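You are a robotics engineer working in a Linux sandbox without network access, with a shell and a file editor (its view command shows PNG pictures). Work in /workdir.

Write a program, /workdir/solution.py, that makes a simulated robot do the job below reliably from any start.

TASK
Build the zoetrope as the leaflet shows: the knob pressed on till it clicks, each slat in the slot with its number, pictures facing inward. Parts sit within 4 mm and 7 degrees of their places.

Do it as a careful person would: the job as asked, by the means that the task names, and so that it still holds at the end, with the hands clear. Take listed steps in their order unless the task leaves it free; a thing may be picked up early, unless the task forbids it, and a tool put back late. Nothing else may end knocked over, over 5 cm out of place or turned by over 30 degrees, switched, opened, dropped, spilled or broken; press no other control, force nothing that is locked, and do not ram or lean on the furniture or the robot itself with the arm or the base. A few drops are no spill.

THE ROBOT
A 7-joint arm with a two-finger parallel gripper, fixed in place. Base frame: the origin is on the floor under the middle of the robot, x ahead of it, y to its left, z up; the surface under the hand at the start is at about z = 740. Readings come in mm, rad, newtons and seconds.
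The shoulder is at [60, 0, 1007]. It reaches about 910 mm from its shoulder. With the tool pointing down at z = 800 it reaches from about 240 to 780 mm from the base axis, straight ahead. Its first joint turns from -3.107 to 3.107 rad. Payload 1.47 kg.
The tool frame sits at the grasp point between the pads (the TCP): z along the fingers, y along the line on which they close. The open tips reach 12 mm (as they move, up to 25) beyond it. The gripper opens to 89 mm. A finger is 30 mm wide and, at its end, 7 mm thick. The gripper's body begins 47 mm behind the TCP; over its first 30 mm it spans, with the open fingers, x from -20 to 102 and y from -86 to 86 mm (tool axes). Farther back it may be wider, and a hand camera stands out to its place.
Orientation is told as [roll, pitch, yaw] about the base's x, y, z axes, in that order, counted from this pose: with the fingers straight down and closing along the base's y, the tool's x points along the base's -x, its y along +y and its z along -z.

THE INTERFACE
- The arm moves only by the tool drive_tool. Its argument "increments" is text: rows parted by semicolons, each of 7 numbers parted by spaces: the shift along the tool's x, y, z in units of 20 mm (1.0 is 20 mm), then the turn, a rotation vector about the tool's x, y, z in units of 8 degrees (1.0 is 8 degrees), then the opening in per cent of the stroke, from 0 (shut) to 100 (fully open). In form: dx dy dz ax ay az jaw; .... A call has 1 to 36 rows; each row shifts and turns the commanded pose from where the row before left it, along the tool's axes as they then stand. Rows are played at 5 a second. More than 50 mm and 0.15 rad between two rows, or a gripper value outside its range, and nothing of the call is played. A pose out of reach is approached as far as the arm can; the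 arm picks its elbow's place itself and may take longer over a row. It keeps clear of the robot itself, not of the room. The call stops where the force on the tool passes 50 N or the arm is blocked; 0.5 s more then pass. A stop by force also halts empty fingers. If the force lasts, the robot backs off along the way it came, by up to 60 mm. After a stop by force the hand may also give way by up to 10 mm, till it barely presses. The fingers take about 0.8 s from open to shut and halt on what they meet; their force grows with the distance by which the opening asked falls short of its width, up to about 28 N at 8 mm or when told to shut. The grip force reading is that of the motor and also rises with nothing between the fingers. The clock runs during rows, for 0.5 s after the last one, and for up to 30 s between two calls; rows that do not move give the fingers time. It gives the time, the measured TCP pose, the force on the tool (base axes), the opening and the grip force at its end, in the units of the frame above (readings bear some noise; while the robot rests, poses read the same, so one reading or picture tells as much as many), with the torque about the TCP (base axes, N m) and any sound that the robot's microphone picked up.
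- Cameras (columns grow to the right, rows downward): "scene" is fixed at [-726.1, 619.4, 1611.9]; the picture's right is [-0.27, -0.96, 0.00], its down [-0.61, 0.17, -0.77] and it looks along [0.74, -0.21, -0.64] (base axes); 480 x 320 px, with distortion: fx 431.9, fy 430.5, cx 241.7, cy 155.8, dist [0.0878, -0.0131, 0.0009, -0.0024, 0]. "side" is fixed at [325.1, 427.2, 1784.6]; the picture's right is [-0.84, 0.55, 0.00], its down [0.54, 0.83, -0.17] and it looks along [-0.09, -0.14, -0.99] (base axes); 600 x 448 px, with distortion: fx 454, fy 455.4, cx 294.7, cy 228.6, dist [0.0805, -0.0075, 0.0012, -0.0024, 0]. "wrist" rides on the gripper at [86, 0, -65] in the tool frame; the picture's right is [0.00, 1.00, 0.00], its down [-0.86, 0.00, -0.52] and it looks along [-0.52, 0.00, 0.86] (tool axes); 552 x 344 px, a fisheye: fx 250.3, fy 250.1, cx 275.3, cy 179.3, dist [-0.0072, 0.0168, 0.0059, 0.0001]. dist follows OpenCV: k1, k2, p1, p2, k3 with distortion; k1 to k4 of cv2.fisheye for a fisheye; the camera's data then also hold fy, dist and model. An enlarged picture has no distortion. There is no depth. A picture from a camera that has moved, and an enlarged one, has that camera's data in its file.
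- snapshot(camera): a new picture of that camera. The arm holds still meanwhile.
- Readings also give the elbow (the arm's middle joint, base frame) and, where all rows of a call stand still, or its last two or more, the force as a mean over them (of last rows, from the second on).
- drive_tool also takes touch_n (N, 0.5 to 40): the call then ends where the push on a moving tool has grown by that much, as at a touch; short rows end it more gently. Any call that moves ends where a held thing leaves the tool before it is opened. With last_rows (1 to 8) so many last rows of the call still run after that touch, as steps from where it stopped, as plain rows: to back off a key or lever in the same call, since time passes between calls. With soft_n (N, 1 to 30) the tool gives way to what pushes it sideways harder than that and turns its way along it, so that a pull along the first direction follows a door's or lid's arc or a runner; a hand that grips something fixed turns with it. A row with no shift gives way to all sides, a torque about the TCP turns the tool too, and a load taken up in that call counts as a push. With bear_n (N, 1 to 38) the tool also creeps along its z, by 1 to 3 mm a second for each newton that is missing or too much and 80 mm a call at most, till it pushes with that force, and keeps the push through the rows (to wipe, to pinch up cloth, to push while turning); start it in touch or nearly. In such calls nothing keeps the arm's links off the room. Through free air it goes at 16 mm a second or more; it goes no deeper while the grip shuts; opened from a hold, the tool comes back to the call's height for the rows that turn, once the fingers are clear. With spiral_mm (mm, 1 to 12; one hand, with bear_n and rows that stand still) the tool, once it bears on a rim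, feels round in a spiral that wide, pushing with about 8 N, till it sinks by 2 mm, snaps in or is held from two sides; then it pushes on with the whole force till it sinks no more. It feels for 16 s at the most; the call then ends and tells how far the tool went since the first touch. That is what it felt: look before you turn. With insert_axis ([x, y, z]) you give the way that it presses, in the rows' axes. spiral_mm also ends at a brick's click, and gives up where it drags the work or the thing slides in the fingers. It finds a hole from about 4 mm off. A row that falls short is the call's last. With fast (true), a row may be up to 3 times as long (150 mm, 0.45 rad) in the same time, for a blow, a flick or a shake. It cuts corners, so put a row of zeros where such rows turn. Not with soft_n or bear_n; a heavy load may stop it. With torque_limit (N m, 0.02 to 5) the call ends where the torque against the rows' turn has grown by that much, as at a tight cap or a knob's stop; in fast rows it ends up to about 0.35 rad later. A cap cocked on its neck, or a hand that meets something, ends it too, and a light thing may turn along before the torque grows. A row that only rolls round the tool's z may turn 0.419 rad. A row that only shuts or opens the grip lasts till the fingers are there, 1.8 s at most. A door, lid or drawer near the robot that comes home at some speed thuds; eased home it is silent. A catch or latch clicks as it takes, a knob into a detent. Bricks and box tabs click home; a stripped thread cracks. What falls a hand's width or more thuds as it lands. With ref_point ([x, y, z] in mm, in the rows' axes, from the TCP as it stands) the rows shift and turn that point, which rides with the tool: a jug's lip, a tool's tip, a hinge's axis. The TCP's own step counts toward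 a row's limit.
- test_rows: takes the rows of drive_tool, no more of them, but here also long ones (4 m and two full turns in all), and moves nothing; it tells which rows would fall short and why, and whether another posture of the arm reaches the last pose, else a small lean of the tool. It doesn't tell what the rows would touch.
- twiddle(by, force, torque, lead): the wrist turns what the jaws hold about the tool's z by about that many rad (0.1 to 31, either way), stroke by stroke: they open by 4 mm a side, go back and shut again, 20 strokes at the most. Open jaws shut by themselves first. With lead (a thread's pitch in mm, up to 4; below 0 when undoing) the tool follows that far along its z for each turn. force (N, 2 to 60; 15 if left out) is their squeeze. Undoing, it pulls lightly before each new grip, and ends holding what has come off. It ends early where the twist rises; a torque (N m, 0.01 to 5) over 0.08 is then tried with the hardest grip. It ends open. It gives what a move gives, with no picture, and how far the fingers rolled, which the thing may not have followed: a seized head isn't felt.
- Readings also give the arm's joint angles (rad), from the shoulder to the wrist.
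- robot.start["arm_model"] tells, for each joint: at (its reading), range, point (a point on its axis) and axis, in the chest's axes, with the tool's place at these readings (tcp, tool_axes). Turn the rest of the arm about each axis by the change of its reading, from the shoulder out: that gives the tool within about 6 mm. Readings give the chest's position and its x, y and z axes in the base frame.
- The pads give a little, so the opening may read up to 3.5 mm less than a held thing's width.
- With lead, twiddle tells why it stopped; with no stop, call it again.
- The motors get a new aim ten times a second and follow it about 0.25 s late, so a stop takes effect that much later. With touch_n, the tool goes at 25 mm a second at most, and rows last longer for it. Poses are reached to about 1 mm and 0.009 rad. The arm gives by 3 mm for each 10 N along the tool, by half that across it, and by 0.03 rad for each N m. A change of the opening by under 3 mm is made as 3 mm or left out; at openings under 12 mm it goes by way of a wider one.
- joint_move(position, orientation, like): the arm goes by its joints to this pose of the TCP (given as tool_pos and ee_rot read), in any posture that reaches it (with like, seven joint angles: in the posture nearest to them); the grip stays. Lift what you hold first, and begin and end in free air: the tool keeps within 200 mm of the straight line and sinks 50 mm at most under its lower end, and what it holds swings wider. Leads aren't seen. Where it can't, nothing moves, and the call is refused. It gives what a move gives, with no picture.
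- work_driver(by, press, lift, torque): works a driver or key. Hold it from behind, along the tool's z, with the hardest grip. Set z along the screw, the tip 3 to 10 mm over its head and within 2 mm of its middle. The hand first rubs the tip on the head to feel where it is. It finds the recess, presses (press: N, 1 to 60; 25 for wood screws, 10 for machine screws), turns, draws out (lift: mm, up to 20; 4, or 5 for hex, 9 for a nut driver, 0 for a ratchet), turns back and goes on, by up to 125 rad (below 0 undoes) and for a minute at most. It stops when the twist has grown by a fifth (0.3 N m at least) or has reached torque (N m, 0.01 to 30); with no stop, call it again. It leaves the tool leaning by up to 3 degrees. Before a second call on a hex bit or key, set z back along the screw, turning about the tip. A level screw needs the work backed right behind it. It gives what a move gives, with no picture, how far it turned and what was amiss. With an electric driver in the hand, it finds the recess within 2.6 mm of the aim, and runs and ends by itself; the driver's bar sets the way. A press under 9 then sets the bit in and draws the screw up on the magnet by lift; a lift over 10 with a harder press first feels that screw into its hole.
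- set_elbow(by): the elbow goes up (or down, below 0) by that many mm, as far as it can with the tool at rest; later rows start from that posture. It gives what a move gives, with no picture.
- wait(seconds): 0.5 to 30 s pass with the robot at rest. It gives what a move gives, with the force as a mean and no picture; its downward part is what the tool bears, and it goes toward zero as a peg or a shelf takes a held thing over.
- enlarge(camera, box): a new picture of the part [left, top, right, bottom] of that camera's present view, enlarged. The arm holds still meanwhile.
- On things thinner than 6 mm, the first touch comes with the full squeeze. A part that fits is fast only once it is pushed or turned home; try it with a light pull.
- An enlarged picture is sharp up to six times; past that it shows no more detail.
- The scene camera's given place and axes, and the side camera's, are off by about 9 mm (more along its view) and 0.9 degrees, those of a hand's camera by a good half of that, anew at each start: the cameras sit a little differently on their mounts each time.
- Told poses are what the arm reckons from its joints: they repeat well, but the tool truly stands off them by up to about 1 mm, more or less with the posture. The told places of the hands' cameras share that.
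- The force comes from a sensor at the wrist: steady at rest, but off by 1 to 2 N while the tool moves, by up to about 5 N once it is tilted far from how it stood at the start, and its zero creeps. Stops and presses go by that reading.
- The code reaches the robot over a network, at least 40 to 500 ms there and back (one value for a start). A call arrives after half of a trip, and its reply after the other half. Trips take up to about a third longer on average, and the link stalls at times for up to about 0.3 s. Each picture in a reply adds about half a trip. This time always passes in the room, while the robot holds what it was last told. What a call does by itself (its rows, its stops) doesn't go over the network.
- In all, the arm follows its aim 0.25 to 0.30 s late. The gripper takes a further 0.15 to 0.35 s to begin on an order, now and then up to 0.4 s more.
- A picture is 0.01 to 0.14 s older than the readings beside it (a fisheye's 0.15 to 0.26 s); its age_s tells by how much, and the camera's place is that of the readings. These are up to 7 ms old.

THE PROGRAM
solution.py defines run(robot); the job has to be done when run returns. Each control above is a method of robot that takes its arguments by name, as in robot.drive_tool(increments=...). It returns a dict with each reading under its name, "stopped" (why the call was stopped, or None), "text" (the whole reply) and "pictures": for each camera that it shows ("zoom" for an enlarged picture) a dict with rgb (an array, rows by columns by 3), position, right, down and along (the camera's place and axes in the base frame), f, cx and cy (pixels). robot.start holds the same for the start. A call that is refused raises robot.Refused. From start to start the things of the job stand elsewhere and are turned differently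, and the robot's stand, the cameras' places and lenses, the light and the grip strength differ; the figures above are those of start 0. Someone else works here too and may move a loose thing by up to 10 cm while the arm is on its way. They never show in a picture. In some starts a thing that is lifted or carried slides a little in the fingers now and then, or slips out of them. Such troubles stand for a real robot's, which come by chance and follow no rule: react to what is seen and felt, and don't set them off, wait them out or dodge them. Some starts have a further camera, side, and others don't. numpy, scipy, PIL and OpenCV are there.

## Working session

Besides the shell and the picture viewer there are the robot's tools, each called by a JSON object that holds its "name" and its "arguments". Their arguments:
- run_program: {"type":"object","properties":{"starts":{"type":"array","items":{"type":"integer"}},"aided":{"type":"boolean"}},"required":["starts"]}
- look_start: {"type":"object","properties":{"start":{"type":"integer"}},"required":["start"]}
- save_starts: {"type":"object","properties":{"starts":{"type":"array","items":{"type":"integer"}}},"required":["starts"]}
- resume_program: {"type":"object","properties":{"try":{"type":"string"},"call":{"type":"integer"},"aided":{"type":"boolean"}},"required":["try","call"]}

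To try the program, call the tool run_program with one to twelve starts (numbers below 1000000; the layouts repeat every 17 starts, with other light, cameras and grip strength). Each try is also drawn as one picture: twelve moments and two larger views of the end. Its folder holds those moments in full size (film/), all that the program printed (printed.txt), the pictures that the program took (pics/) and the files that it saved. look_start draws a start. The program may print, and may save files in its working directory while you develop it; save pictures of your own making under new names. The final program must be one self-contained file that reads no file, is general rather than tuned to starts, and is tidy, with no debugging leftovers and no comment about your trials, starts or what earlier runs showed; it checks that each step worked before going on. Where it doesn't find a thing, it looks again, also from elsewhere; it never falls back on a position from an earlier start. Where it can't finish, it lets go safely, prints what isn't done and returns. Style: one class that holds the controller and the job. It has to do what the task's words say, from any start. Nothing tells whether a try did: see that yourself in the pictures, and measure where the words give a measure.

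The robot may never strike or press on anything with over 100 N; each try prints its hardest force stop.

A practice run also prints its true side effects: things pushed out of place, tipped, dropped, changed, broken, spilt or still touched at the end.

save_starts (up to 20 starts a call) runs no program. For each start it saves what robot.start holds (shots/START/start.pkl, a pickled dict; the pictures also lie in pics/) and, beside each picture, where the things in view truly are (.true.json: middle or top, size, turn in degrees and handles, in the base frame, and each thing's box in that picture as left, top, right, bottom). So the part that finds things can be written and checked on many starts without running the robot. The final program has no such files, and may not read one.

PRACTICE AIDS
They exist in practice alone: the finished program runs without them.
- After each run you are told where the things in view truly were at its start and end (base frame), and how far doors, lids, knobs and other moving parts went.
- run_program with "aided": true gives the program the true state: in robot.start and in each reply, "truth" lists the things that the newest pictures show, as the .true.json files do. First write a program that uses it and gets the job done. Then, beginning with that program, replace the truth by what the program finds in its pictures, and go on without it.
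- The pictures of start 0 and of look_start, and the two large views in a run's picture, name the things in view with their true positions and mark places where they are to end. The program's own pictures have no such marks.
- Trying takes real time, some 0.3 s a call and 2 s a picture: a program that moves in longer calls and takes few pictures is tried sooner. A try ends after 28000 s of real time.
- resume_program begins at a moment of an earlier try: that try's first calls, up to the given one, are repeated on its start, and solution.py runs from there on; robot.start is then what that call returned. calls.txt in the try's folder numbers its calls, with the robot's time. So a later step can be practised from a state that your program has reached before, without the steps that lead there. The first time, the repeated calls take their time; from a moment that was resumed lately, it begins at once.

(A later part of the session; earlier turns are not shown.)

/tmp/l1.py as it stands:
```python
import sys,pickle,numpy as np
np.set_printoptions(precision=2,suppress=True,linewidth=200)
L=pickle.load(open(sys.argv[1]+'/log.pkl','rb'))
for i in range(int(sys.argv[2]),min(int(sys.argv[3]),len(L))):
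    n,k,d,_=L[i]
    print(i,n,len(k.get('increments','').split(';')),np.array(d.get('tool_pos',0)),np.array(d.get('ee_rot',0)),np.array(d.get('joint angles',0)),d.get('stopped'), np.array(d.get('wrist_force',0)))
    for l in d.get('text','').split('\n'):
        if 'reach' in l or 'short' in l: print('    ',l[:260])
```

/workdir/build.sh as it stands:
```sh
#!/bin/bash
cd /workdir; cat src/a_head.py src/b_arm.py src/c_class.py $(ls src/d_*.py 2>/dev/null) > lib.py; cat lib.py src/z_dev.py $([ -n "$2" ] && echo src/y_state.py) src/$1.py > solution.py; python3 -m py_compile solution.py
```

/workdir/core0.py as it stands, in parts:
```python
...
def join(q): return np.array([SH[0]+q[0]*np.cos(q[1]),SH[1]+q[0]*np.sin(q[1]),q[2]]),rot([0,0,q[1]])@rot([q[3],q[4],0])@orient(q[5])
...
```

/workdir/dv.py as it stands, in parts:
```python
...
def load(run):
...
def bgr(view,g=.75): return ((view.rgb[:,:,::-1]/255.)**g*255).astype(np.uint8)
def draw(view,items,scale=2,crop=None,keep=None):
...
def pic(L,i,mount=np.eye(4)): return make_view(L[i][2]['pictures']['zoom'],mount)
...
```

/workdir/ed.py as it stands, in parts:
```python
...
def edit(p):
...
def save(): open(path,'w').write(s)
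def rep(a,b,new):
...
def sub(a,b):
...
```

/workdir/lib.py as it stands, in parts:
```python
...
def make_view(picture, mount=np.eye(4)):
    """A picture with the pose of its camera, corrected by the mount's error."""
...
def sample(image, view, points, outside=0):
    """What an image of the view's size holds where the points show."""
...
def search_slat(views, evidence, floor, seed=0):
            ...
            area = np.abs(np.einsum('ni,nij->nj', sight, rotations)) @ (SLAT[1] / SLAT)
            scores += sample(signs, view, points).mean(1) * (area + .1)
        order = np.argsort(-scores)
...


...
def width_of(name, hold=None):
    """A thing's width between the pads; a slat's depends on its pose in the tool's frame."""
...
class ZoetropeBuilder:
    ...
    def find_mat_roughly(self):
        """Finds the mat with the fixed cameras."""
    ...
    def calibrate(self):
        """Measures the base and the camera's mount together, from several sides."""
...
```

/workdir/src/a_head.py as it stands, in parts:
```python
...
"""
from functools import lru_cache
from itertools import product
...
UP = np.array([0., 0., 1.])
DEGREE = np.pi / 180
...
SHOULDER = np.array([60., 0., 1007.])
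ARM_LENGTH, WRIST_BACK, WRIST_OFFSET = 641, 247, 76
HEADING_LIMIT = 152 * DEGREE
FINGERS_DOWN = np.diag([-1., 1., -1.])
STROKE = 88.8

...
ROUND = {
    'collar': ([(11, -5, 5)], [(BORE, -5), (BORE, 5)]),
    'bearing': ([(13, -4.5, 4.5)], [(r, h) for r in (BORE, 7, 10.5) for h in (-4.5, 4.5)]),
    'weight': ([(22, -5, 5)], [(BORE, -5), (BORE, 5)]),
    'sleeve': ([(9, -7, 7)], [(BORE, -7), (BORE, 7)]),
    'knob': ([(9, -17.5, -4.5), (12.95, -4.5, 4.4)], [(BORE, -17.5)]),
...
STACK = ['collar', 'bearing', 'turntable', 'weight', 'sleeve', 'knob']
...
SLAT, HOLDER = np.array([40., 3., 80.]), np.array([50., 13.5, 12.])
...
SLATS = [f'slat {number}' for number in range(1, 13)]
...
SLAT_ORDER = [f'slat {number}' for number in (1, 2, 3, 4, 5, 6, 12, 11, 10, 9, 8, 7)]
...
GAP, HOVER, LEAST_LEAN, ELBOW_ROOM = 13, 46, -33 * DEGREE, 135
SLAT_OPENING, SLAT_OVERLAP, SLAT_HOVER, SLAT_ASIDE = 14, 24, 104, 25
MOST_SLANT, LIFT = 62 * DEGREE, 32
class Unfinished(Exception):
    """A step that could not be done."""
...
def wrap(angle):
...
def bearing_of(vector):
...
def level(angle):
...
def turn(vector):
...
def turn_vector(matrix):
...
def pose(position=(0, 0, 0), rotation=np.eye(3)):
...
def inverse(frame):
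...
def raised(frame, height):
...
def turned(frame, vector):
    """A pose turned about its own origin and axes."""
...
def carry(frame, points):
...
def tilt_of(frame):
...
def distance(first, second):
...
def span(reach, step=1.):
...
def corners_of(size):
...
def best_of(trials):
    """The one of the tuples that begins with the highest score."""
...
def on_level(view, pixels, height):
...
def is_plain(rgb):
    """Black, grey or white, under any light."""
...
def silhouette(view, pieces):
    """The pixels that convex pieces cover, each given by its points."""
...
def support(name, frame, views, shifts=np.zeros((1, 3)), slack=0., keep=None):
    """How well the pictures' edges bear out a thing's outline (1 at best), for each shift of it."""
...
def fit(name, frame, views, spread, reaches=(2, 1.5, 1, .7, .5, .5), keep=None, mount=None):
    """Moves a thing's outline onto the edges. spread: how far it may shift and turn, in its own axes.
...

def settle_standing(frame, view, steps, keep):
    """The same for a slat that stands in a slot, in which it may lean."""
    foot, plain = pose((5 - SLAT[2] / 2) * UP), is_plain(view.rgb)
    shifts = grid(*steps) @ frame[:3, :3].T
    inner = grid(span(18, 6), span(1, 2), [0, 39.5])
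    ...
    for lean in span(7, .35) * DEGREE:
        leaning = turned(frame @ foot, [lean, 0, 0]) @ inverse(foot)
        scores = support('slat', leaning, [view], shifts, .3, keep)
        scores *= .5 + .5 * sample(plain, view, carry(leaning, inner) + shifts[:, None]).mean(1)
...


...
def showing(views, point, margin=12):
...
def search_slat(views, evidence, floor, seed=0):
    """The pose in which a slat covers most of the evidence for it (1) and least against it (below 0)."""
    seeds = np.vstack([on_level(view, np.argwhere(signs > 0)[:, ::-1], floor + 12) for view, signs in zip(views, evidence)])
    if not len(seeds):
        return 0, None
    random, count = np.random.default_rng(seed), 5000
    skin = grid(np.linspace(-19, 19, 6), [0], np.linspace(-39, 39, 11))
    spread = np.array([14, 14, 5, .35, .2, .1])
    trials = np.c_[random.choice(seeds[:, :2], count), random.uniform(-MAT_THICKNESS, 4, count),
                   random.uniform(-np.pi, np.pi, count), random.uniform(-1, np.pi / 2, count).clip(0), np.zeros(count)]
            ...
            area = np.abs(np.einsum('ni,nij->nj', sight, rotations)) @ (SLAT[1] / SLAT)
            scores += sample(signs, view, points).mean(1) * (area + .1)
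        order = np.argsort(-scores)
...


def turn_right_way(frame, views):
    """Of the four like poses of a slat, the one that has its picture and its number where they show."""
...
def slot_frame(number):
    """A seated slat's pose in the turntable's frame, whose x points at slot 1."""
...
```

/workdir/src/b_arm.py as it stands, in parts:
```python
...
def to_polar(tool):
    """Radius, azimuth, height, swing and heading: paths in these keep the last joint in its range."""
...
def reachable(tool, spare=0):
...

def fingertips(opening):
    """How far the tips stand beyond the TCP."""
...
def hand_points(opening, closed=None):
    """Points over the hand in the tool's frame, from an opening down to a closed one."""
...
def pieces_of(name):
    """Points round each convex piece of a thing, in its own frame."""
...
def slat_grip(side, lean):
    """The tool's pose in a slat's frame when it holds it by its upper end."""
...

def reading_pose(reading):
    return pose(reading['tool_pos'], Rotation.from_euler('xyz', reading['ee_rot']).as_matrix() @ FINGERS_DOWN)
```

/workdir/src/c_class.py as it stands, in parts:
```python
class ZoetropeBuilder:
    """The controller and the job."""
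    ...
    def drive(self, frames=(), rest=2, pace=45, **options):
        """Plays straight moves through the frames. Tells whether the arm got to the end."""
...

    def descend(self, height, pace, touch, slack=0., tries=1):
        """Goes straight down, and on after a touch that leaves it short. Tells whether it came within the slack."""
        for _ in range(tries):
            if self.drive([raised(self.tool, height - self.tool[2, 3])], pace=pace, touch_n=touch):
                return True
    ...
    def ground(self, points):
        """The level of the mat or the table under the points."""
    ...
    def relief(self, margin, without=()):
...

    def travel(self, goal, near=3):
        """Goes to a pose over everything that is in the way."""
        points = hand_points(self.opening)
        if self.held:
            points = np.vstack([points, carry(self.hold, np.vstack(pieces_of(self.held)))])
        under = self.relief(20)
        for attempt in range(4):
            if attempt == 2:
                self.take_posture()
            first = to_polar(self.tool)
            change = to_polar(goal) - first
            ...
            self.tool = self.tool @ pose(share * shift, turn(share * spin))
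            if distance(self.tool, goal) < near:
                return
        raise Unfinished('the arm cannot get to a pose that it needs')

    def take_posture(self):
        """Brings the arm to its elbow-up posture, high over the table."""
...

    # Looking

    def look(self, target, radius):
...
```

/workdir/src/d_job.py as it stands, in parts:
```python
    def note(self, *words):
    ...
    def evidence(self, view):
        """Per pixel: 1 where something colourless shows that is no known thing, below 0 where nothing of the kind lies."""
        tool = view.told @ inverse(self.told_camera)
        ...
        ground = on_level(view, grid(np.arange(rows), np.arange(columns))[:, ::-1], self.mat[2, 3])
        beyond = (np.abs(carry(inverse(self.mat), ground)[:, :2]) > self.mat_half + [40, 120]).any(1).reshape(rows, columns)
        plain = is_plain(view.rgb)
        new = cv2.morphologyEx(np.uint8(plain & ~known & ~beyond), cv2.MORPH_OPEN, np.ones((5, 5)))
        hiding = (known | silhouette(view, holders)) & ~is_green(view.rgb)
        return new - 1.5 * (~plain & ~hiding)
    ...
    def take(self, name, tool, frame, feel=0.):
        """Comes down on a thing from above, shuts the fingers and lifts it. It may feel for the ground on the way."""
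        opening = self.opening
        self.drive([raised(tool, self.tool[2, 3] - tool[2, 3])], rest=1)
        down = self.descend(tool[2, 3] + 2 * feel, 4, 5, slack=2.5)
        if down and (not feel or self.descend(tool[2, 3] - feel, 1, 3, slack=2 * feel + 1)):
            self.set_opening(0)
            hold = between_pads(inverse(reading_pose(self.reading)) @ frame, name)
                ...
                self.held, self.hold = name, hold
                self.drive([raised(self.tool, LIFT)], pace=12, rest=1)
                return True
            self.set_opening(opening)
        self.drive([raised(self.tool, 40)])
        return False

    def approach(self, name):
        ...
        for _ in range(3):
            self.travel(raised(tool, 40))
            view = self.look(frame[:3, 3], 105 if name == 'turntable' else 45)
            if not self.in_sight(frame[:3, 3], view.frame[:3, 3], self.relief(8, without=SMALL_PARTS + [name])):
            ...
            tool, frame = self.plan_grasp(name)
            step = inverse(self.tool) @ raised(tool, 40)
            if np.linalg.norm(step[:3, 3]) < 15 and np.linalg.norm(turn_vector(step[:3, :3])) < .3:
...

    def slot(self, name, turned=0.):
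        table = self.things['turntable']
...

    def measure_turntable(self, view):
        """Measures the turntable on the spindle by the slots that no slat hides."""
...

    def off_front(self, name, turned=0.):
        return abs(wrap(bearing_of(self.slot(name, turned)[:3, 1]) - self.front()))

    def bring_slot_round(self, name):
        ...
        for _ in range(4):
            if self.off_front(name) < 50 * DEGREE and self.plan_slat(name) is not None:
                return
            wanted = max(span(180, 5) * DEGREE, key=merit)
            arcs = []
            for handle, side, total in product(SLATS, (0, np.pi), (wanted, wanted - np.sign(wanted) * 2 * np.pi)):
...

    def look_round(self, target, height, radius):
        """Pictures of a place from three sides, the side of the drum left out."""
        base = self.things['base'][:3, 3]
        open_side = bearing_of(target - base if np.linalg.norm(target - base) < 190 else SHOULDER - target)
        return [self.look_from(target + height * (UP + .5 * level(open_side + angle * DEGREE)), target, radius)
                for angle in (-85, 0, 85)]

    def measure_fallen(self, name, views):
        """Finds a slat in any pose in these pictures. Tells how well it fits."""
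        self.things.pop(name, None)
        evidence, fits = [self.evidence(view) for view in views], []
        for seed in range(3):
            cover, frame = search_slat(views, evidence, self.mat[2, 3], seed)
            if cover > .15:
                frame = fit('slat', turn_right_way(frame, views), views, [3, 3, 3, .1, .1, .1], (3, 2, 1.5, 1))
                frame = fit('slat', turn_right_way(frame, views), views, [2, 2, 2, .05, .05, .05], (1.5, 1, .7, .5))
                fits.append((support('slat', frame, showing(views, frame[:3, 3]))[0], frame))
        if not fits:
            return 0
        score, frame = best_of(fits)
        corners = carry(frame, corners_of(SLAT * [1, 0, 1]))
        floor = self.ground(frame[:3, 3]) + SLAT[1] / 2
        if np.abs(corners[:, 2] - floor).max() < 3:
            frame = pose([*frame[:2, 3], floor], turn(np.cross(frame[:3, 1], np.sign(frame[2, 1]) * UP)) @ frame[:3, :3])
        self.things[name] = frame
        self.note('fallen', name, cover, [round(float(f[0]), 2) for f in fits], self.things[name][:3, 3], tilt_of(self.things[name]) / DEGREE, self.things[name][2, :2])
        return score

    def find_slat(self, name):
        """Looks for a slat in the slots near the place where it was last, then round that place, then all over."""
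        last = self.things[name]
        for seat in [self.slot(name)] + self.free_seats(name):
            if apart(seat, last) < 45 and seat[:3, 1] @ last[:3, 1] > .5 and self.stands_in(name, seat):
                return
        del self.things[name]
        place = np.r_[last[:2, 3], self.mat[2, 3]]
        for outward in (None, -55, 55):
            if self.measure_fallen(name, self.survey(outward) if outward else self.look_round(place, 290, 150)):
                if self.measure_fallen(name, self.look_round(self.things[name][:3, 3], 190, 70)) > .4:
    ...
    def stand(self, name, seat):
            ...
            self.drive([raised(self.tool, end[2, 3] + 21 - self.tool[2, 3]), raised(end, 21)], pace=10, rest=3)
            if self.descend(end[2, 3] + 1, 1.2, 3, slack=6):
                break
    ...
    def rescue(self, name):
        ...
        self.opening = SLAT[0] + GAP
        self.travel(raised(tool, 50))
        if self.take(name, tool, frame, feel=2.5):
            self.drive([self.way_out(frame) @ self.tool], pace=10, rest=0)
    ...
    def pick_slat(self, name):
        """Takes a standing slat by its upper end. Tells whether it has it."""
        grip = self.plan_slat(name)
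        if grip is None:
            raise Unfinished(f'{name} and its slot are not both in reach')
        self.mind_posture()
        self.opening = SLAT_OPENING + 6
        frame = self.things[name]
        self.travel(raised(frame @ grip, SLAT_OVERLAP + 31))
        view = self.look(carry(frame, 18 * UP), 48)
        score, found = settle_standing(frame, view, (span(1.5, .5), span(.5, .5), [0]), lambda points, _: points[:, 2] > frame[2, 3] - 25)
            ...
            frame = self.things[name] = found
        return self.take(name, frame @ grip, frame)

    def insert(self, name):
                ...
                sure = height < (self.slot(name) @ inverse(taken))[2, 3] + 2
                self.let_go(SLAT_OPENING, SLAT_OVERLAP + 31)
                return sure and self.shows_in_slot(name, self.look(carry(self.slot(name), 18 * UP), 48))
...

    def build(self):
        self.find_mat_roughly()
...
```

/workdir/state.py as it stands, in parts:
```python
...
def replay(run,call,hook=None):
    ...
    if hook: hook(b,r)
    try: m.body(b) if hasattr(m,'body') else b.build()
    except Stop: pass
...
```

```bash
cd /workdir; cp -r src src_bak_2; cat ed.py; cat > /tmp/e1.py <<'E'
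import sys; sys.path.insert(0,'/workdir')
from ed import *
edit('b_arm.py')
sub('''def fingertips(opening):''','''def pad_way(tool):
    """The way upward in the plane of the pads, scaled to rise by 1."""
    way = UP - tool[2, 1] * tool[:3, 1]
    return way / way[2]


def withdrawn(tool, height):
    return pose(height * pad_way(tool)) @ tool


def fingertips(opening):''')
sub('''def reading_pose(reading):''','''def joints_pose(start, angles):
    """The tool's pose at these joint angles."""
    model = start['arm_model']
    frame = pose(start['chest position'])
    for point, axis, change in zip(np.array(model['point']), np.array(model['axis']), angles - model['at']):
        frame = frame @ pose(point, turn(change * axis)) @ pose(-point)
    return frame @ pose(model['tcp'], np.transpose(model['tool_axes']))


def reading_pose(reading):''')
save()
edit('a_head.py')
sub('''def settle_standing(frame, view, steps, keep):
    """The same for a slat that stands in a slot, in which it may lean."""
    foot, plain = pose((5 - SLAT[2] / 2) * UP), is_plain(view.rgb)
''','''def leaned(frame, angle):
    """A slat's pose, tipped about its foot."""
    foot = pose((5 - SLAT[2] / 2) * UP)
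    return turned(frame @ foot, [angle, 0, 0]) @ inverse(foot)


def settle_standing(frame, view, steps, keep):
    """Fits a slat that stands in a slot, in which it may lean. Gives the support too."""
    plain = is_plain(view.rgb)
''')
sub('''        leaning = turned(frame @ foot, [lean, 0, 0]) @ inverse(foot)
''','''        leaning = leaned(frame, lean)
''')
sub('''    seeds = np.vstack([on_level(view, np.argwhere(signs > 0)[:, ::-1], floor + 12) for view, signs in zip(views, evidence)])
    if not len(seeds):
        return 0, None
''','''    sightings = [(on_level(view, np.argwhere(signs > 0)[:, ::-1], floor + height), signs[signs > 0])
                 for (view, signs), height in product(zip(views, evidence), (5, 35))]
    seeds, weights = map(np.concatenate, zip(*sightings))
    if not len(seeds):
        return 0, None
''')
sub('''random.choice(seeds[:, :2], count), random''','''random.choice(seeds[:, :2], count, p=weights / weights.sum()), random''')
save()
edit('c_class.py')
sub('''    def descend(self, height, pace, touch, slack=0., tries=1):''','''    def descend(self, height, pace, touch, slack=0., tries=1, way=UP):''')
sub('''self.drive([raised(self.tool, height - self.tool[2, 3])], pace=pace, touch_n=touch)''','''self.drive([pose((height - self.tool[2, 3]) * way) @ self.tool], pace=pace, touch_n=touch)''')
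sub('''        points = hand_points(self.opening)
        if self.held:
            points = np.vstack([points, carry(self.hold, np.vstack(pieces_of(self.held)))])
        under = self.relief(20)
        for attempt in range(4):
            if attempt == 2:
                self.take_posture()
''','''        points, under, fresh = self.moving_points(), self.relief(20), False
        for attempt in range(4):
            if not fresh and (attempt == 2 or attempt and self.is_cramped()):
                self.take_posture()
                fresh = True
''')
sub('''            if distance(self.tool, goal) < near:
                return
''','''            if distance(self.tool, goal) < near and (fresh or not self.is_cramped()):
                return
''')
sub('''    def travel(self, goal, near=3):''','''    def moving_points(self):
        """Points over the hand and what it holds, in the tool's frame."""
        held = [carry(self.hold, points) for points in pieces_of(self.held)] if self.held else []
        return np.vstack([hand_points(self.opening), *held])

    def travel(self, goal, near=3):''')
rep('''    def take_posture(self):''','''    # Looking''','''    def swing_to(self, angles):
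        """Goes by the joints to these angles, the shoulder raised as far as the hand needs. Tells whether it could."""
        angles, points = np.array(angles), self.moving_points()
        while carry(joints_pose(self.robot.start, angles), points)[:, 2].min() < self.mat[2, 3] + 190 and angles[1] > -1.5:
            angles[1] -= .05
        goal = joints_pose(self.robot.start, angles)
        orientation = Rotation.from_matrix(goal[:3, :3] @ FINGERS_DOWN).as_euler('xyz')
        try:
            self.reading = self.robot.joint_move(position=goal[:3, 3].tolist(), orientation=orientation.tolist(),
                                                 like=angles.tolist())
        except self.robot.Refused:
            self.note('refused', angles)
            return False
        self.tool = reading_pose(self.reading) if self.reading['stopped'] else goal
        self.note('posture', np.array(self.reading['joint angles']))
        return True

    def take_posture(self):
        """Brings the arm to its elbow-up posture high over the table, in steps if one move is refused."""
        lack = self.mat[2, 3] + 250 - self.tool[2, 3]
        if lack > 20 and not self.drive([raised(self.tool, lack)]):
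            self.swing_to(self.reading['joint angles'])
        goal = np.r_[bearing_of(self.tool[:3, 3] - SHOULDER), POSTURE]
        for _ in range(8):
            now = np.array(self.reading['joint angles'])
            if self.swing_to(goal) or not any(self.swing_to(now + share * (goal - now)) for share in (.5, .25, .12)):
                return

    def is_cramped(self):
        """Whether the wrist has flipped over or one of its joints is near its end."""
        *_, roll, bend, spin = self.reading['joint angles']
        return abs(roll) > 2.1 or bend < -1.5 or abs(spin) > 2.92

    def mind_posture(self):
        """The shoulder's joints drift against each other; this brings them back before one meets its end."""
        angles = self.reading['joint angles']
        if max(abs(angles[0] - bearing_of(self.tool[:3, 3] - SHOULDER)), abs(angles[2])) > .9:
            self.take_posture()

''')
save()
edit('a_head.py')
sub('''HEADING_LIMIT = 152 * DEGREE
''','''HEADING_LIMIT = 152 * DEGREE
POSTURE = (-.2, 0, 2.05, 0, 1.29, 0)
''')
save()
edit('d_job.py')
sub('''        beyond = (np.abs(carry(inverse(self.mat), ground)[:, :2]) > self.mat_half + [40, 120]).any(1).reshape(rows, columns)
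        plain = is_plain(view.rgb)
        new = cv2.morphologyEx(np.uint8(plain & ~known & ~beyond), cv2.MORPH_OPEN, np.ones((5, 5)))
''','''        beyond = (np.abs(carry(inverse(self.mat), ground)[:, :2]) - self.mat_half).reshape(rows, columns, 2)
        weight = .8 * (beyond < 5).all(2) + .2 * (beyond < [40, 120]).all(2)
        plain = is_plain(view.rgb)
        new = weight * cv2.morphologyEx(np.uint8(plain & ~known), cv2.MORPH_OPEN, np.ones((3, 3)))
''')
sub('''"""Per pixel: 1 where something colourless shows that is no known thing, below 0 where nothing of the kind lies."""''',
'''"""Per pixel: up to 1 where something colourless shows that is no known thing, below 0 where none can lie."""''')
sub('''        opening = self.opening
        self.drive([raised(tool, self.tool[2, 3] - tool[2, 3])], rest=1)
        down = self.descend(tool[2, 3] + 2 * feel, 4, 5, slack=2.5)
        if down and (not feel or self.descend(tool[2, 3] - feel, 1, 3, slack=2 * feel + 1)):
''','''        opening, way = self.opening, pad_way(tool)
        self.drive([withdrawn(tool, self.tool[2, 3] - tool[2, 3])], rest=1)
        down = self.descend(tool[2, 3] + 2 * feel, 4, 5, slack=2.5, way=way)
        if down and (not feel or self.descend(tool[2, 3] - feel, 1, 3, slack=2 * feel + 1, way=way)):
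''')
sub('''self.drive([raised(self.tool, LIFT)], pace=12, rest=1)''','''self.drive([withdrawn(self.tool, LIFT)], pace=12, rest=1)''')
sub('''        self.drive([raised(self.tool, 40)])
        return False''','''        self.drive([withdrawn(self.tool, 40)])
        return False''')
sub('''            self.travel(raised(tool, 40))
            view = self.look(frame''','''            self.travel(withdrawn(tool, 40))
            view = self.look(frame''')
sub('''step = inverse(self.tool) @ raised(tool, 40)''','''step = inverse(self.tool) @ withdrawn(tool, 40)''')
sub('''        self.travel(raised(tool, 40))
        return tool, frame''','''        self.travel(withdrawn(tool, 40))
        return tool, frame''')
sub('''        self.travel(raised(tool, 50))
        if self.take''','''        self.travel(withdrawn(tool, 50))
        if self.take''')
rep('''    def slot(self, name, turned=0.):''','''    def measure_turntable(self, view):''','''    def slot(self, name, spin=0.):
        """A slat's pose in its slot, if the drum were turned by that much."""
        table = self.things['turntable']
        return self.on_spindle('turntable', bearing_of(table[:3, 0]) + spin, table[2, 3]) @ slot_frame(SLATS.index(name) + 1)

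    def plan_slat(self, name, spin=0.):
        """A grip, and how far to tip the slat where it stands, so that it and its slot are in reach; else None."""
        frame, slot, options = self.things[name], self.slot(name, spin), []
        tips = [0] + [tip for tip in span(12, 3) * DEGREE if tip and abs(frame[2, 1] + tip) < 6.1 * DEGREE]
        for side, lean, tip in product((0, np.pi), np.arange(0, 25, 6) * DEGREE, tips):
            grip = slat_grip(side, lean)
            start, end = leaned(frame, tip) @ grip, slot @ grip
            if all(reachable(tool, 4) for tool in (withdrawn(start, SLAT_RISE), start, end, raised(end, SLAT_HOVER))):
                swing = abs(to_polar(start)[5] - to_polar(end)[5]) + abs(to_polar(start)[5] - to_polar(self.tool)[5])
                tight = not reachable(withdrawn(start, SLAT_RISE), 10)
                options.append((10 * lean + 40 * abs(tip) + .2 * swing + 2.5 * tight, (grip, tip)))
        return min(options, key=lambda option: option[0], default=(0, None))[1]

''')
sub('''    def off_front(self, name, turned=0.):
        return abs(wrap(bearing_of(self.slot(name, turned)[:3, 1]) - self.front()))''','''    def off_front(self, name, spin=0.):
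        return abs(wrap(bearing_of(self.slot(name, spin)[:3, 1]) - self.front()))''')
sub('''self.plan_slat(name) is not None:
                return
            wanted = max(span(180, 5) * DEGREE, key=merit)
''','''self.plan_slat(name):
                return
            spins = sorted(span(180, 5) * DEGREE, key=merit, reverse=True)
            wanted = next((spin for spin in spins[:24] if self.plan_slat(name, spin)), 0)
            if not wanted:
                return
''')
rep('''    def look_round(self, target, height, radius):''','''    def find_slat(self, name):''','''    def look_round(self, target, height, radius):
        """Pictures of a place from four sides, the side of the drum left out."""
        base = self.things['base'][:3, 3]
        open_side = bearing_of(target - base if np.linalg.norm(target - base) < 190 else SHOULDER - target)
        return [self.look_from(target + height * (UP + .5 * level(open_side + angle * DEGREE)), target, radius)
                for angle in (-120, -40, 40, 120)]

    def measure_fallen(self, name, views):
        """Finds a slat in any pose in these pictures. Tells how well it fits."""
        self.things.pop(name, None)
        evidence, fits = [self.evidence(view) for view in views], []
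        for seed in range(9):
            cover, rough = search_slat(views, evidence, self.mat[2, 3], seed)
            if cover < .1:
                break
            frame = fit('slat', turn_right_way(rough, views), views, [3, 3, 3, .1, .1, .1], (3, 2, 1.5, 1))
            frame = fit('slat', turn_right_way(frame, views), views, [2, 2, 2, .05, .05, .05], (1.5, 1, .7, .5))
            fits.append((support('slat', frame, showing(views, frame[:3, 3]))[0], frame))
            if seed % 3 == 2:
                if best_of(fits)[0] > .4:
                    break
                for view, signs in zip(views, evidence):
                    signs[silhouette(view, [carry(rough, corners_of(SLAT + 16))]) & (signs > 0)] = 0
        if not fits:
            return 0
        score, frame = best_of(fits)
        corners = carry(frame, corners_of(SLAT * [1, 0, 1]))
        floor = self.ground(frame[:3, 3]) + SLAT[1] / 2
        if np.abs(corners[:, 2] - floor).max() < 3:
            frame = pose([*frame[:2, 3], floor], turn(np.cross(frame[:3, 1], np.sign(frame[2, 1]) * UP)) @ frame[:3, :3])
        self.things[name] = frame
        self.note('fallen', name, cover, [round(float(f[0]), 2) for f in fits], self.things[name][:3, 3], tilt_of(self.things[name]) / DEGREE, self.things[name][2, :2])
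        return score

''')
sub('''self.look_round(place, 290, 150)):''','''self.look_round(place, 290, 150)) > .15:''')
sub('''if self.descend(end[2, 3] + 1, 1.2, 3, slack=6):''','''if self.descend(end[2, 3] + 1, 1.2, 4, slack=5, tries=2):''')
sub('''        grip = self.plan_slat(name)
        if grip is None:
            raise Unfinished(f'{name} and its slot are not both in reach')
        self.mind_posture()
        self.opening = SLAT_OPENING + 6
        frame = self.things[name]
        self.travel(raised(frame @ grip, SLAT_OVERLAP + 31))
''','''        plan = self.plan_slat(name)
        if not plan:
            raise Unfinished(f'{name} and its slot are not both in reach')
        (grip, tip), frame = plan, self.things[name]
        self.mind_posture()
        self.opening = SLAT_OPENING + 6 + 2 * SLAT[2] * abs(tip)
        self.travel(withdrawn(leaned(frame, tip) @ grip, SLAT_RISE))
''')
sub('''return self.take(name, frame @ grip, frame)''','''return self.take(name, leaned(frame, tip) @ grip, frame)''')
sub('''self.let_go(SLAT_OPENING, SLAT_OVERLAP + 31)''','''self.let_go(SLAT_OPENING, SLAT_RISE)''')
save()
edit('a_head.py')
sub('''SLAT_OPENING, SLAT_OVERLAP, SLAT_HOVER, SLAT_ASIDE = 14, 24, 104, 25''','''SLAT_OPENING, SLAT_OVERLAP, SLAT_RISE, SLAT_HOVER, SLAT_ASIDE = 14, 24, 55, 104, 25''')
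save()
E
python3 /tmp/e1.py && ./build.sh x_full; cat > /tmp/v2.py <<'E'
import sys; sys.path.insert(0,'/workdir')
from dv import *
L=load('runs/015_start17'); s=pickle.load(open('/tmp/s17.pkl','rb'))
for i in (50,120,300):
    while 'joint angles' not in L[i][2]: i+=1
    e=inverse(reading_pose(L[i][2]))@joints_pose(L[0][2],np.array(L[i][2]['joint angles'])); print(e[:3,3],turn_vector(e[:3,:3]))
print(joints_pose(L[0][2],np.r_[0,POSTURE]))
B=ZoetropeBuilder.__new__(ZoetropeBuilder); B.__dict__.update(s); B.note=print
for idx in ((409,411,413),(421,423,425,427),(435,437,439,441)):
    t=time.time(); B.measure_fallen('slat 4',[pic(L,i,s['mount']) for i in idx]); print(time.time()-t)
s=pickle.load(open('/tmp/s22.pkl','rb')); B.__dict__.update(s)
for n in SLATS[1:]:
    t=time.time();p=B.plan_slat(n,B.front()-bearing_of(B.slot(n)[:3,1])); print(n,p and (round(tilt_of(p[0])/DEGREE),p[1]/DEGREE),'%.2f'%(time.time()-t))
E
python3 /tmp/v2.py
```

```text
s=path=None
def edit(p):
    global s,path
    if path: save()
    path='/workdir/src/'+p; s=open(path).read()
def save(): open(path,'w').write(s)
def rep(a,b,new):
    global s
    i=s.index(a); j=s.index(b,i); s=s[:i]+new+s[j:]
def sub(a,b):
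    global s
    assert a in s,a; s=s.replace(a,b)
[-0.13 -0.12 -0.24] [ 0. -0. -0.]
[0.53 0.55 0.45] [ 0.  0. -0.]
[-0.1  -0.48  0.07] [-0.  0. -0.]
[[   1.     -0.      0.    480.15]
 [  -0.     -1.     -0.     -0.16]
 [   0.      0.     -1.   1038.06]
 [   0.      0.      0.      1.  ]]
fallen slat 4 0.09517586856612473 [0.17, 0.12, 0.08] [584.84 396.25 768.32] 102.36511655906673 [-0.94 -0.27]
4.912065267562866
fallen slat 4 0.2009219816160116 [0.51, 0.63, 0.5] [497.02 226.59 788.12] 0.9667327405216906 [0.01 0.01]
4.542103052139282
fallen slat 4 0.18469746444005428 [0.27, 0.22, 0.08, 0.07, 0.07, 0.22, 0.01, 0.05, 0.04] [407.29 590.88 746.25] 86.25367742686845 [ 0.41 -0.91]
12.254091024398804
slat 2 (174, np.float64(3.0)) 0.00
slat 3 (180, 0.0) 0.02
slat 4 (180, 0.0) 0.02
slat 5 (180, 0.0) 0.02
slat 6 (180, np.float64(3.0)) 0.01
slat 7 (162, np.float64(3.0)) 0.00
slat 8 (180, 0.0) 0.02
slat 9 (180, 0.0) 0.02
slat 10 (180, 0.0) 0.02
slat 11 (180, np.float64(3.0)) 0.01
slat 12 (180, 0.0) 0.02
```

```bash
cd /workdir; cat > /tmp/v5.py <<'E'
import sys; sys.path.insert(0,'/workdir')
from dv import *
import lib,inspect
src=inspect.getsource(lib.search_slat)
L=load('runs/015_start17'); s=pickle.load(open('/tmp/s17.pkl','rb'))
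B=ZoetropeBuilder.__new__(ZoetropeBuilder); B.__dict__.update(s); B.things.pop('slat 4',None)
cases=[]
for idx in ((409,411,413),(421,423,425,427),(435,437,439,441)):
    V=[pic(L,i,s['mount']) for i in idx]; cases.append((V,[B.evidence(v) for v in V],B.mat[2,3],np.array([496,225,789])))
C=pickle.load(open('/tmp/C.pkl','rb')); found={}
for run,tag,s,P in C:
    B=ZoetropeBuilder.__new__(ZoetropeBuilder); B.__dict__.update(s); B.things=dict(s['things']); B.things.update(found.setdefault(run,{})); name=tag[7:]
    V=[make_view(p,s['mount']) for p in P]; B.note=lambda *w: None
    sc=B.measure_fallen(name,V)
    if not sc: print('none'); continue
    f=found[run][name]=B.things.pop(name); print('%.2f'%sc,end=' ')
    cases.append((V,[B.evidence(v) for v in V],B.mat[2,3],f[:3,3]))
print()
for V,*_ in cases:
    for v in V: v.cache={}
pickle.dump(cases,open('/tmp/cases.pkl','wb'))
E
python3 /tmp/v5.py; cat > /tmp/v6.py <<'E'
import sys; sys.path.insert(0,'/workdir')
from dv import *
import lib,inspect
src=inspect.getsource(lib.search_slat); cases=pickle.load(open('/tmp/cases.pkl','rb'))
for a,b in (('',''),('sample(signs, view, points).mean(1)','sample(signs, view, points).clip(-(stage + 1) / 6).mean(1)'),('sample(signs, view, points).mean(1)','sample(signs, view, points).clip(-(stage / 7) ** 2).mean(1)')):
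    exec(src.replace(a,b) if a else src,lib.__dict__); out=[]
    for V,E,fl,p in cases:
        R=[lib.search_slat(V,E,fl,sd) for sd in range(3)]
        out.append('%d(%.2f)'%(sum(np.linalg.norm(r[1][:3,3]-p)<6 for r in R),max(r[0] for r in R)))
    print(' '.join(out))
E
python3 /tmp/v6.py
```

```text
0.21 0.63 0.70 0.59 0.63 0.80 0.63 0.66 0.67 none
0.80 0.75 
0(0.13) 2(0.26) 0(0.21) 2(1.06) 2(1.61) 1(2.02) 3(0.67) 3(1.42) 2(2.03) 0(1.89) 3(0.78) 3(0.58) 3(0.67) 0(2.12)
3(0.61) 3(0.27) 0(0.21) 0(1.06) 1(1.58) 3(2.00) 3(0.69) 3(1.46) 2(1.98) 1(1.88) 2(0.79) 3(0.57) 3(0.68) 1(2.12)
3(0.64) 2(0.26) 0(0.22) 0(1.02) 3(1.57) 0(2.00) 0(0.58) 3(1.44) 2(1.99) 0(1.89) 3(0.78) 2(0.56) 2(0.66) 2(2.13)
```

```bash
cd /workdir; python3 - <<'E'
from ed import *
edit('a_head.py')
sub('sample(signs, view, points).mean(1) * (area + .1)','sample(signs, view, points).clip(-(stage + 1) / 6).mean(1) * (area + .1)')
save()
E
./build.sh x_full; python3 /tmp/r1.py 2>&1 | cut -c1-170; cat > /tmp/v7.py <<'E'
import sys; sys.path.insert(0,'/workdir')
from dv import *
C=pickle.load(open('/tmp/C.pkl','rb'))
run,tag,s,P=C[0]
B=ZoetropeBuilder.__new__(ZoetropeBuilder); B.__dict__.update(s); B.things=dict(s['things']); name=tag[7:]
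V=[make_view(p,s['mount']) for p in P]; B.note=print; B.measure_fallen(name,V)
cv2.imwrite('/tmp/a.png',np.hstack([cv2.resize(draw(v,[('slat',B.things[name])],1),(500,500)) for v in V]))
E
python3 /tmp/v7.py
```

```text
start6 slat 2 0.31 tilt 85 False    slat 2 lies where the fingers cannot take it
start6 slat 3 0.63 tilt 40 False    56 True [ 3.9  -8.7  26.86] [  6.02 -49.39   6.88] [406.42 272.97 789.32]
start6 slat 5 0.70 tilt 83 False    15 False [  3.64  -9.24 -22.83] [ 0.   -0.   91.09] [263.91 543.16 750.67]
start6 slat 6 0.59 tilt 161 False    17 False [ 40.35   7.71 -78.07] [29.99  0.56 91.06] [263.91 543.16 755.09]
start7 slat 2 0.63 tilt 90 False    24 False [   0.      0.   -149.29] [  0.    -0.   -88.08] [219.73 319.56 751.57]
start7 slat 3 0.80 tilt 90 False    0.0 -24.0 -29.999999999999996
start7 slat 5 0.63 tilt 82 False    8.0 24.0 14.999999999999998
start7 slat 6 0.65 tilt 12 False    73 True [-0.79  1.91 20.21] [ 3.19 -9.67 17.77] [371.9  165.46 789.04]
start7 slat 11 0.71 tilt 3 True    85 True [-1.3   2.55 16.33] [ 0.18 -0.31 16.44] [572.72 275.95 788.88]
none
start14 slat 3 0.80 tilt 1 False    98 True [ 3.27 -8.75 21.18] [-1.32 -9.47 -7.1 ] [300.26 309.36 788.68]
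start14 slat 5 0.75 tilt 90 False    -8.0 8.0 14.999999999999998
fallen slat 2 0.035615158028872024 [0.14, 0.27, 0.31, 0.01, 0.0, 0.01] [451.38 414.67 751.92] 84.93759213456585 [0.25 0.96]
```

View /tmp/a.png

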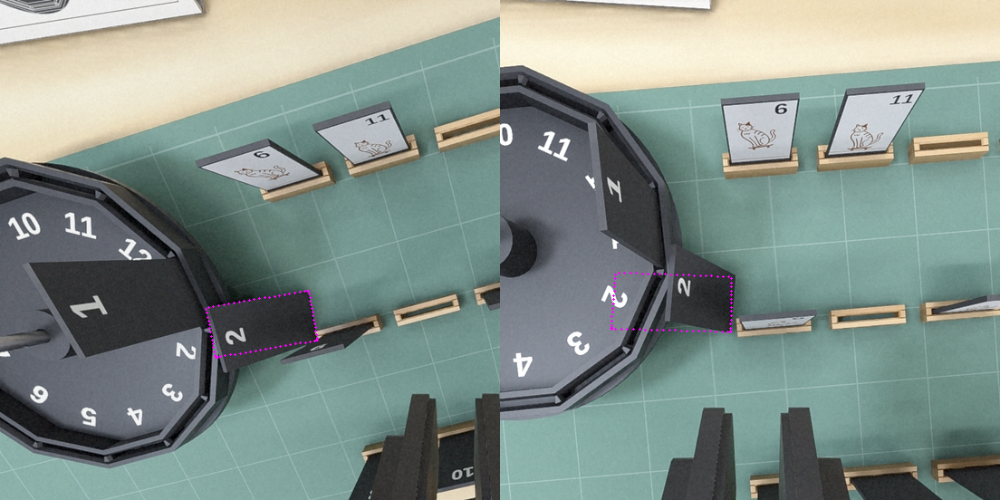

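```bash
cd /workdir; cat > /tmp/e2.py <<'E'
import sys; sys.path.insert(0,'/workdir')
from ed import *
import ed
edit('d_job.py')
i=ed.s.index('    def build(self):')
ed.s=ed.s[:i]+'''    def inspect(self):
        """Looks the drum over, and takes a slat off the list of done things if it isn't in its slot after all."""
        view = self.look_at_drum()
        for name in [name for name in self.done if name in SLATS and not self.shows_in_slot(name, view)]:
            self.done.remove(name)
            self.find_slat(name)
            if self.is_home(name):
                self.done.append(name)

    def put_down(self):
        """Empties the hand: a slat goes into a holder, another thing onto the mat, or else down where it is."""
        name = self.held
        if not name:
            return
        with suppress(Unfinished, Dropped):
            if name in ROUND:
                self.set_down(name)
                return
            ends = [(seat, seat @ inverse(self.hold)) for seat in self.free_seats(name)]
            seats = [seat for seat, end in ends if end[2, 2] < -np.cos(MOST_SLANT) and reachable(raised(end, 32), 5)]
            if seats:
                self.stand(name, min(seats, key=lambda seat: distance(seat, self.tool)))
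        with suppress(Dropped):
            if self.held:
                self.descend(self.mat[2, 3], 3, 3)
        self.let_go(width_of(name, self.hold) + GAP, 60)

    # The job

    def build(self):
        self.find_mat_roughly()
        self.take_posture()
        if not (self.calibrate() or self.calibrate()):
            raise Unfinished('the base could not be measured')
        self.find(STACK + SLATS)
        for name in STACK:
            self.stack(name)
            if name == 'knob':
                self.press_knob()
            self.done.append(name)
        self.look_at_drum()
        for _ in range(3):
            for name in [name for name in SLAT_ORDER if name not in self.done]:
                try:
                    self.place_slat(name)
                except Unfinished as problem:
                    print(f'Left for later: {problem}')
                    self.note('POSTPONED', problem)
                    self.put_down()
            self.inspect()
            if len(self.done) == len(STACK + SLATS):
                return

    def work(self):
        """Does the job, and leaves the hand empty and clear of it however far it got."""
        try:
            self.build()
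        except (Unfinished, self.robot.Refused) as problem:
            print(f'Stopped: {problem}')
            self.note('STOPPED', problem)
        if self.mat is not None:
            with suppress(self.robot.Refused):
                self.put_down()
                self.drive([raised(self.tool, max(self.mat[2, 3] + 220 - self.tool[2, 3], 0))])
        missing = [name for name in STACK + SLAT_ORDER if name not in self.done]
        print(f'Not done: {", ".join(missing)}' if missing else 'The zoetrope is built.')
'''
save()
edit('a_head.py')
sub('from functools import','from contextlib import suppress\nfrom functools import')
save()
E
python3 /tmp/e2.py; echo "
def run(robot): devrun(robot, lambda b: b.work())" > src/x_full.py; sed -i "s/m.body(b) if hasattr(m,'body') else b.build()/m.body(b) if hasattr(m,'body') else b.work() if hasattr(b,'work') else b.build()/" state.py; cat src/x_trouble.py; ./build.sh x_full; cat > /tmp/v8.py <<'E'
import sys; sys.path.insert(0,'/workdir')
from dv import *
import state
for run in ('runs/013_start13',):
    L=load(run); n=max(i for i,e in enumerate(L) if 'zoom' in e[2].get('pictures',{})); print(n,len(L))
    b=state.replay(run,n); s=state.dump(b)
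    B=ZoetropeBuilder.__new__(ZoetropeBuilder); B.__dict__.update(s); B.note=lambda *w: print(*w)
    v=pic(L,n,s['mount']); t=time.time()
    for nm in SLATS: B.shows_in_slot(nm,v)
    print(time.time()-t); cv2.imwrite('/tmp/a.png',bgr(v)); pickle.dump(s,open('/tmp/s13.pkl','wb'))
E
python3 /tmp/v8.py
```

```text
DROPS=('slat 2','slat 4','slat 12')
def body(b):
    rng=np.random.default_rng(int(abs(b.tool[0,3]*b.tool[1,3])*1000)%100000+int(b.lens['rgb'].sum()%1000))
    left=set(DROPS); real=b.insert
    def insert(name):
        if name not in left: return real(name)
        left.remove(name)
        goal=raised(b.slot(name) @ pose([0, SLAT_ASIDE, 0]) @ inverse(b.hold), SLAT_HOVER)
        if rng.random()<.6: b.drive([pose([*rng.normal(size=2)*6,rng.uniform(0,50)])@b.tool],rest=0)
        else:
            top=raised(b.tool,70); a=to_polar(top); d=to_polar(goal)-a; u=rng.uniform(0,.5)
            b.drive([top]+[raised(from_polar(a+d*v),d[2]*(min(3*v,1)-v)) for v in np.linspace(0,u,5)],rest=0)
        b.note('RELEASE',name,b.tool[:3,3]); b.things[name]=b.tool@b.hold; b.held=None; b.set_opening(12)
        raise Dropped
    b.insert=insert
    b.build()
def run(robot): devrun(robot, body)
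400 401
shows slat 1 0.8675448004653588
shows slat 2 0.9030219284431714
shows slat 3 0.8843477228164272
shows slat 4 0.6853636955772525
shows slat 5 0.11136902303093905
shows slat 6 0.8128814605346647
shows slat 7 0.9241122285395097
shows slat 8 0.9208382102627157
shows slat 9 0.878863863949645
shows slat 10 0.9062967369308433
shows slat 11 0.839480271887432
shows slat 12 0.7613934959940688
1.0069029331207275
```

View /tmp/a.png

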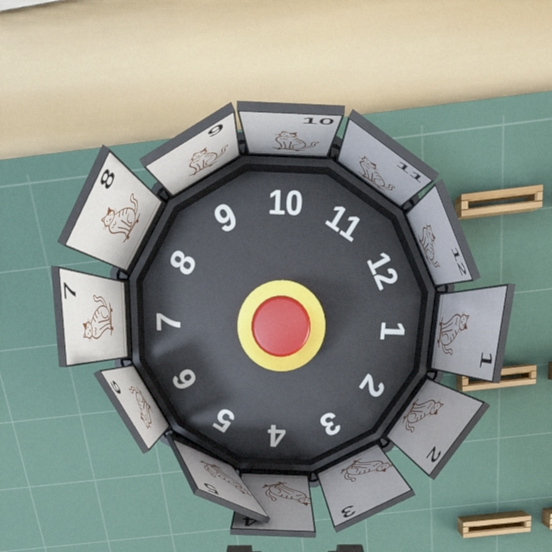

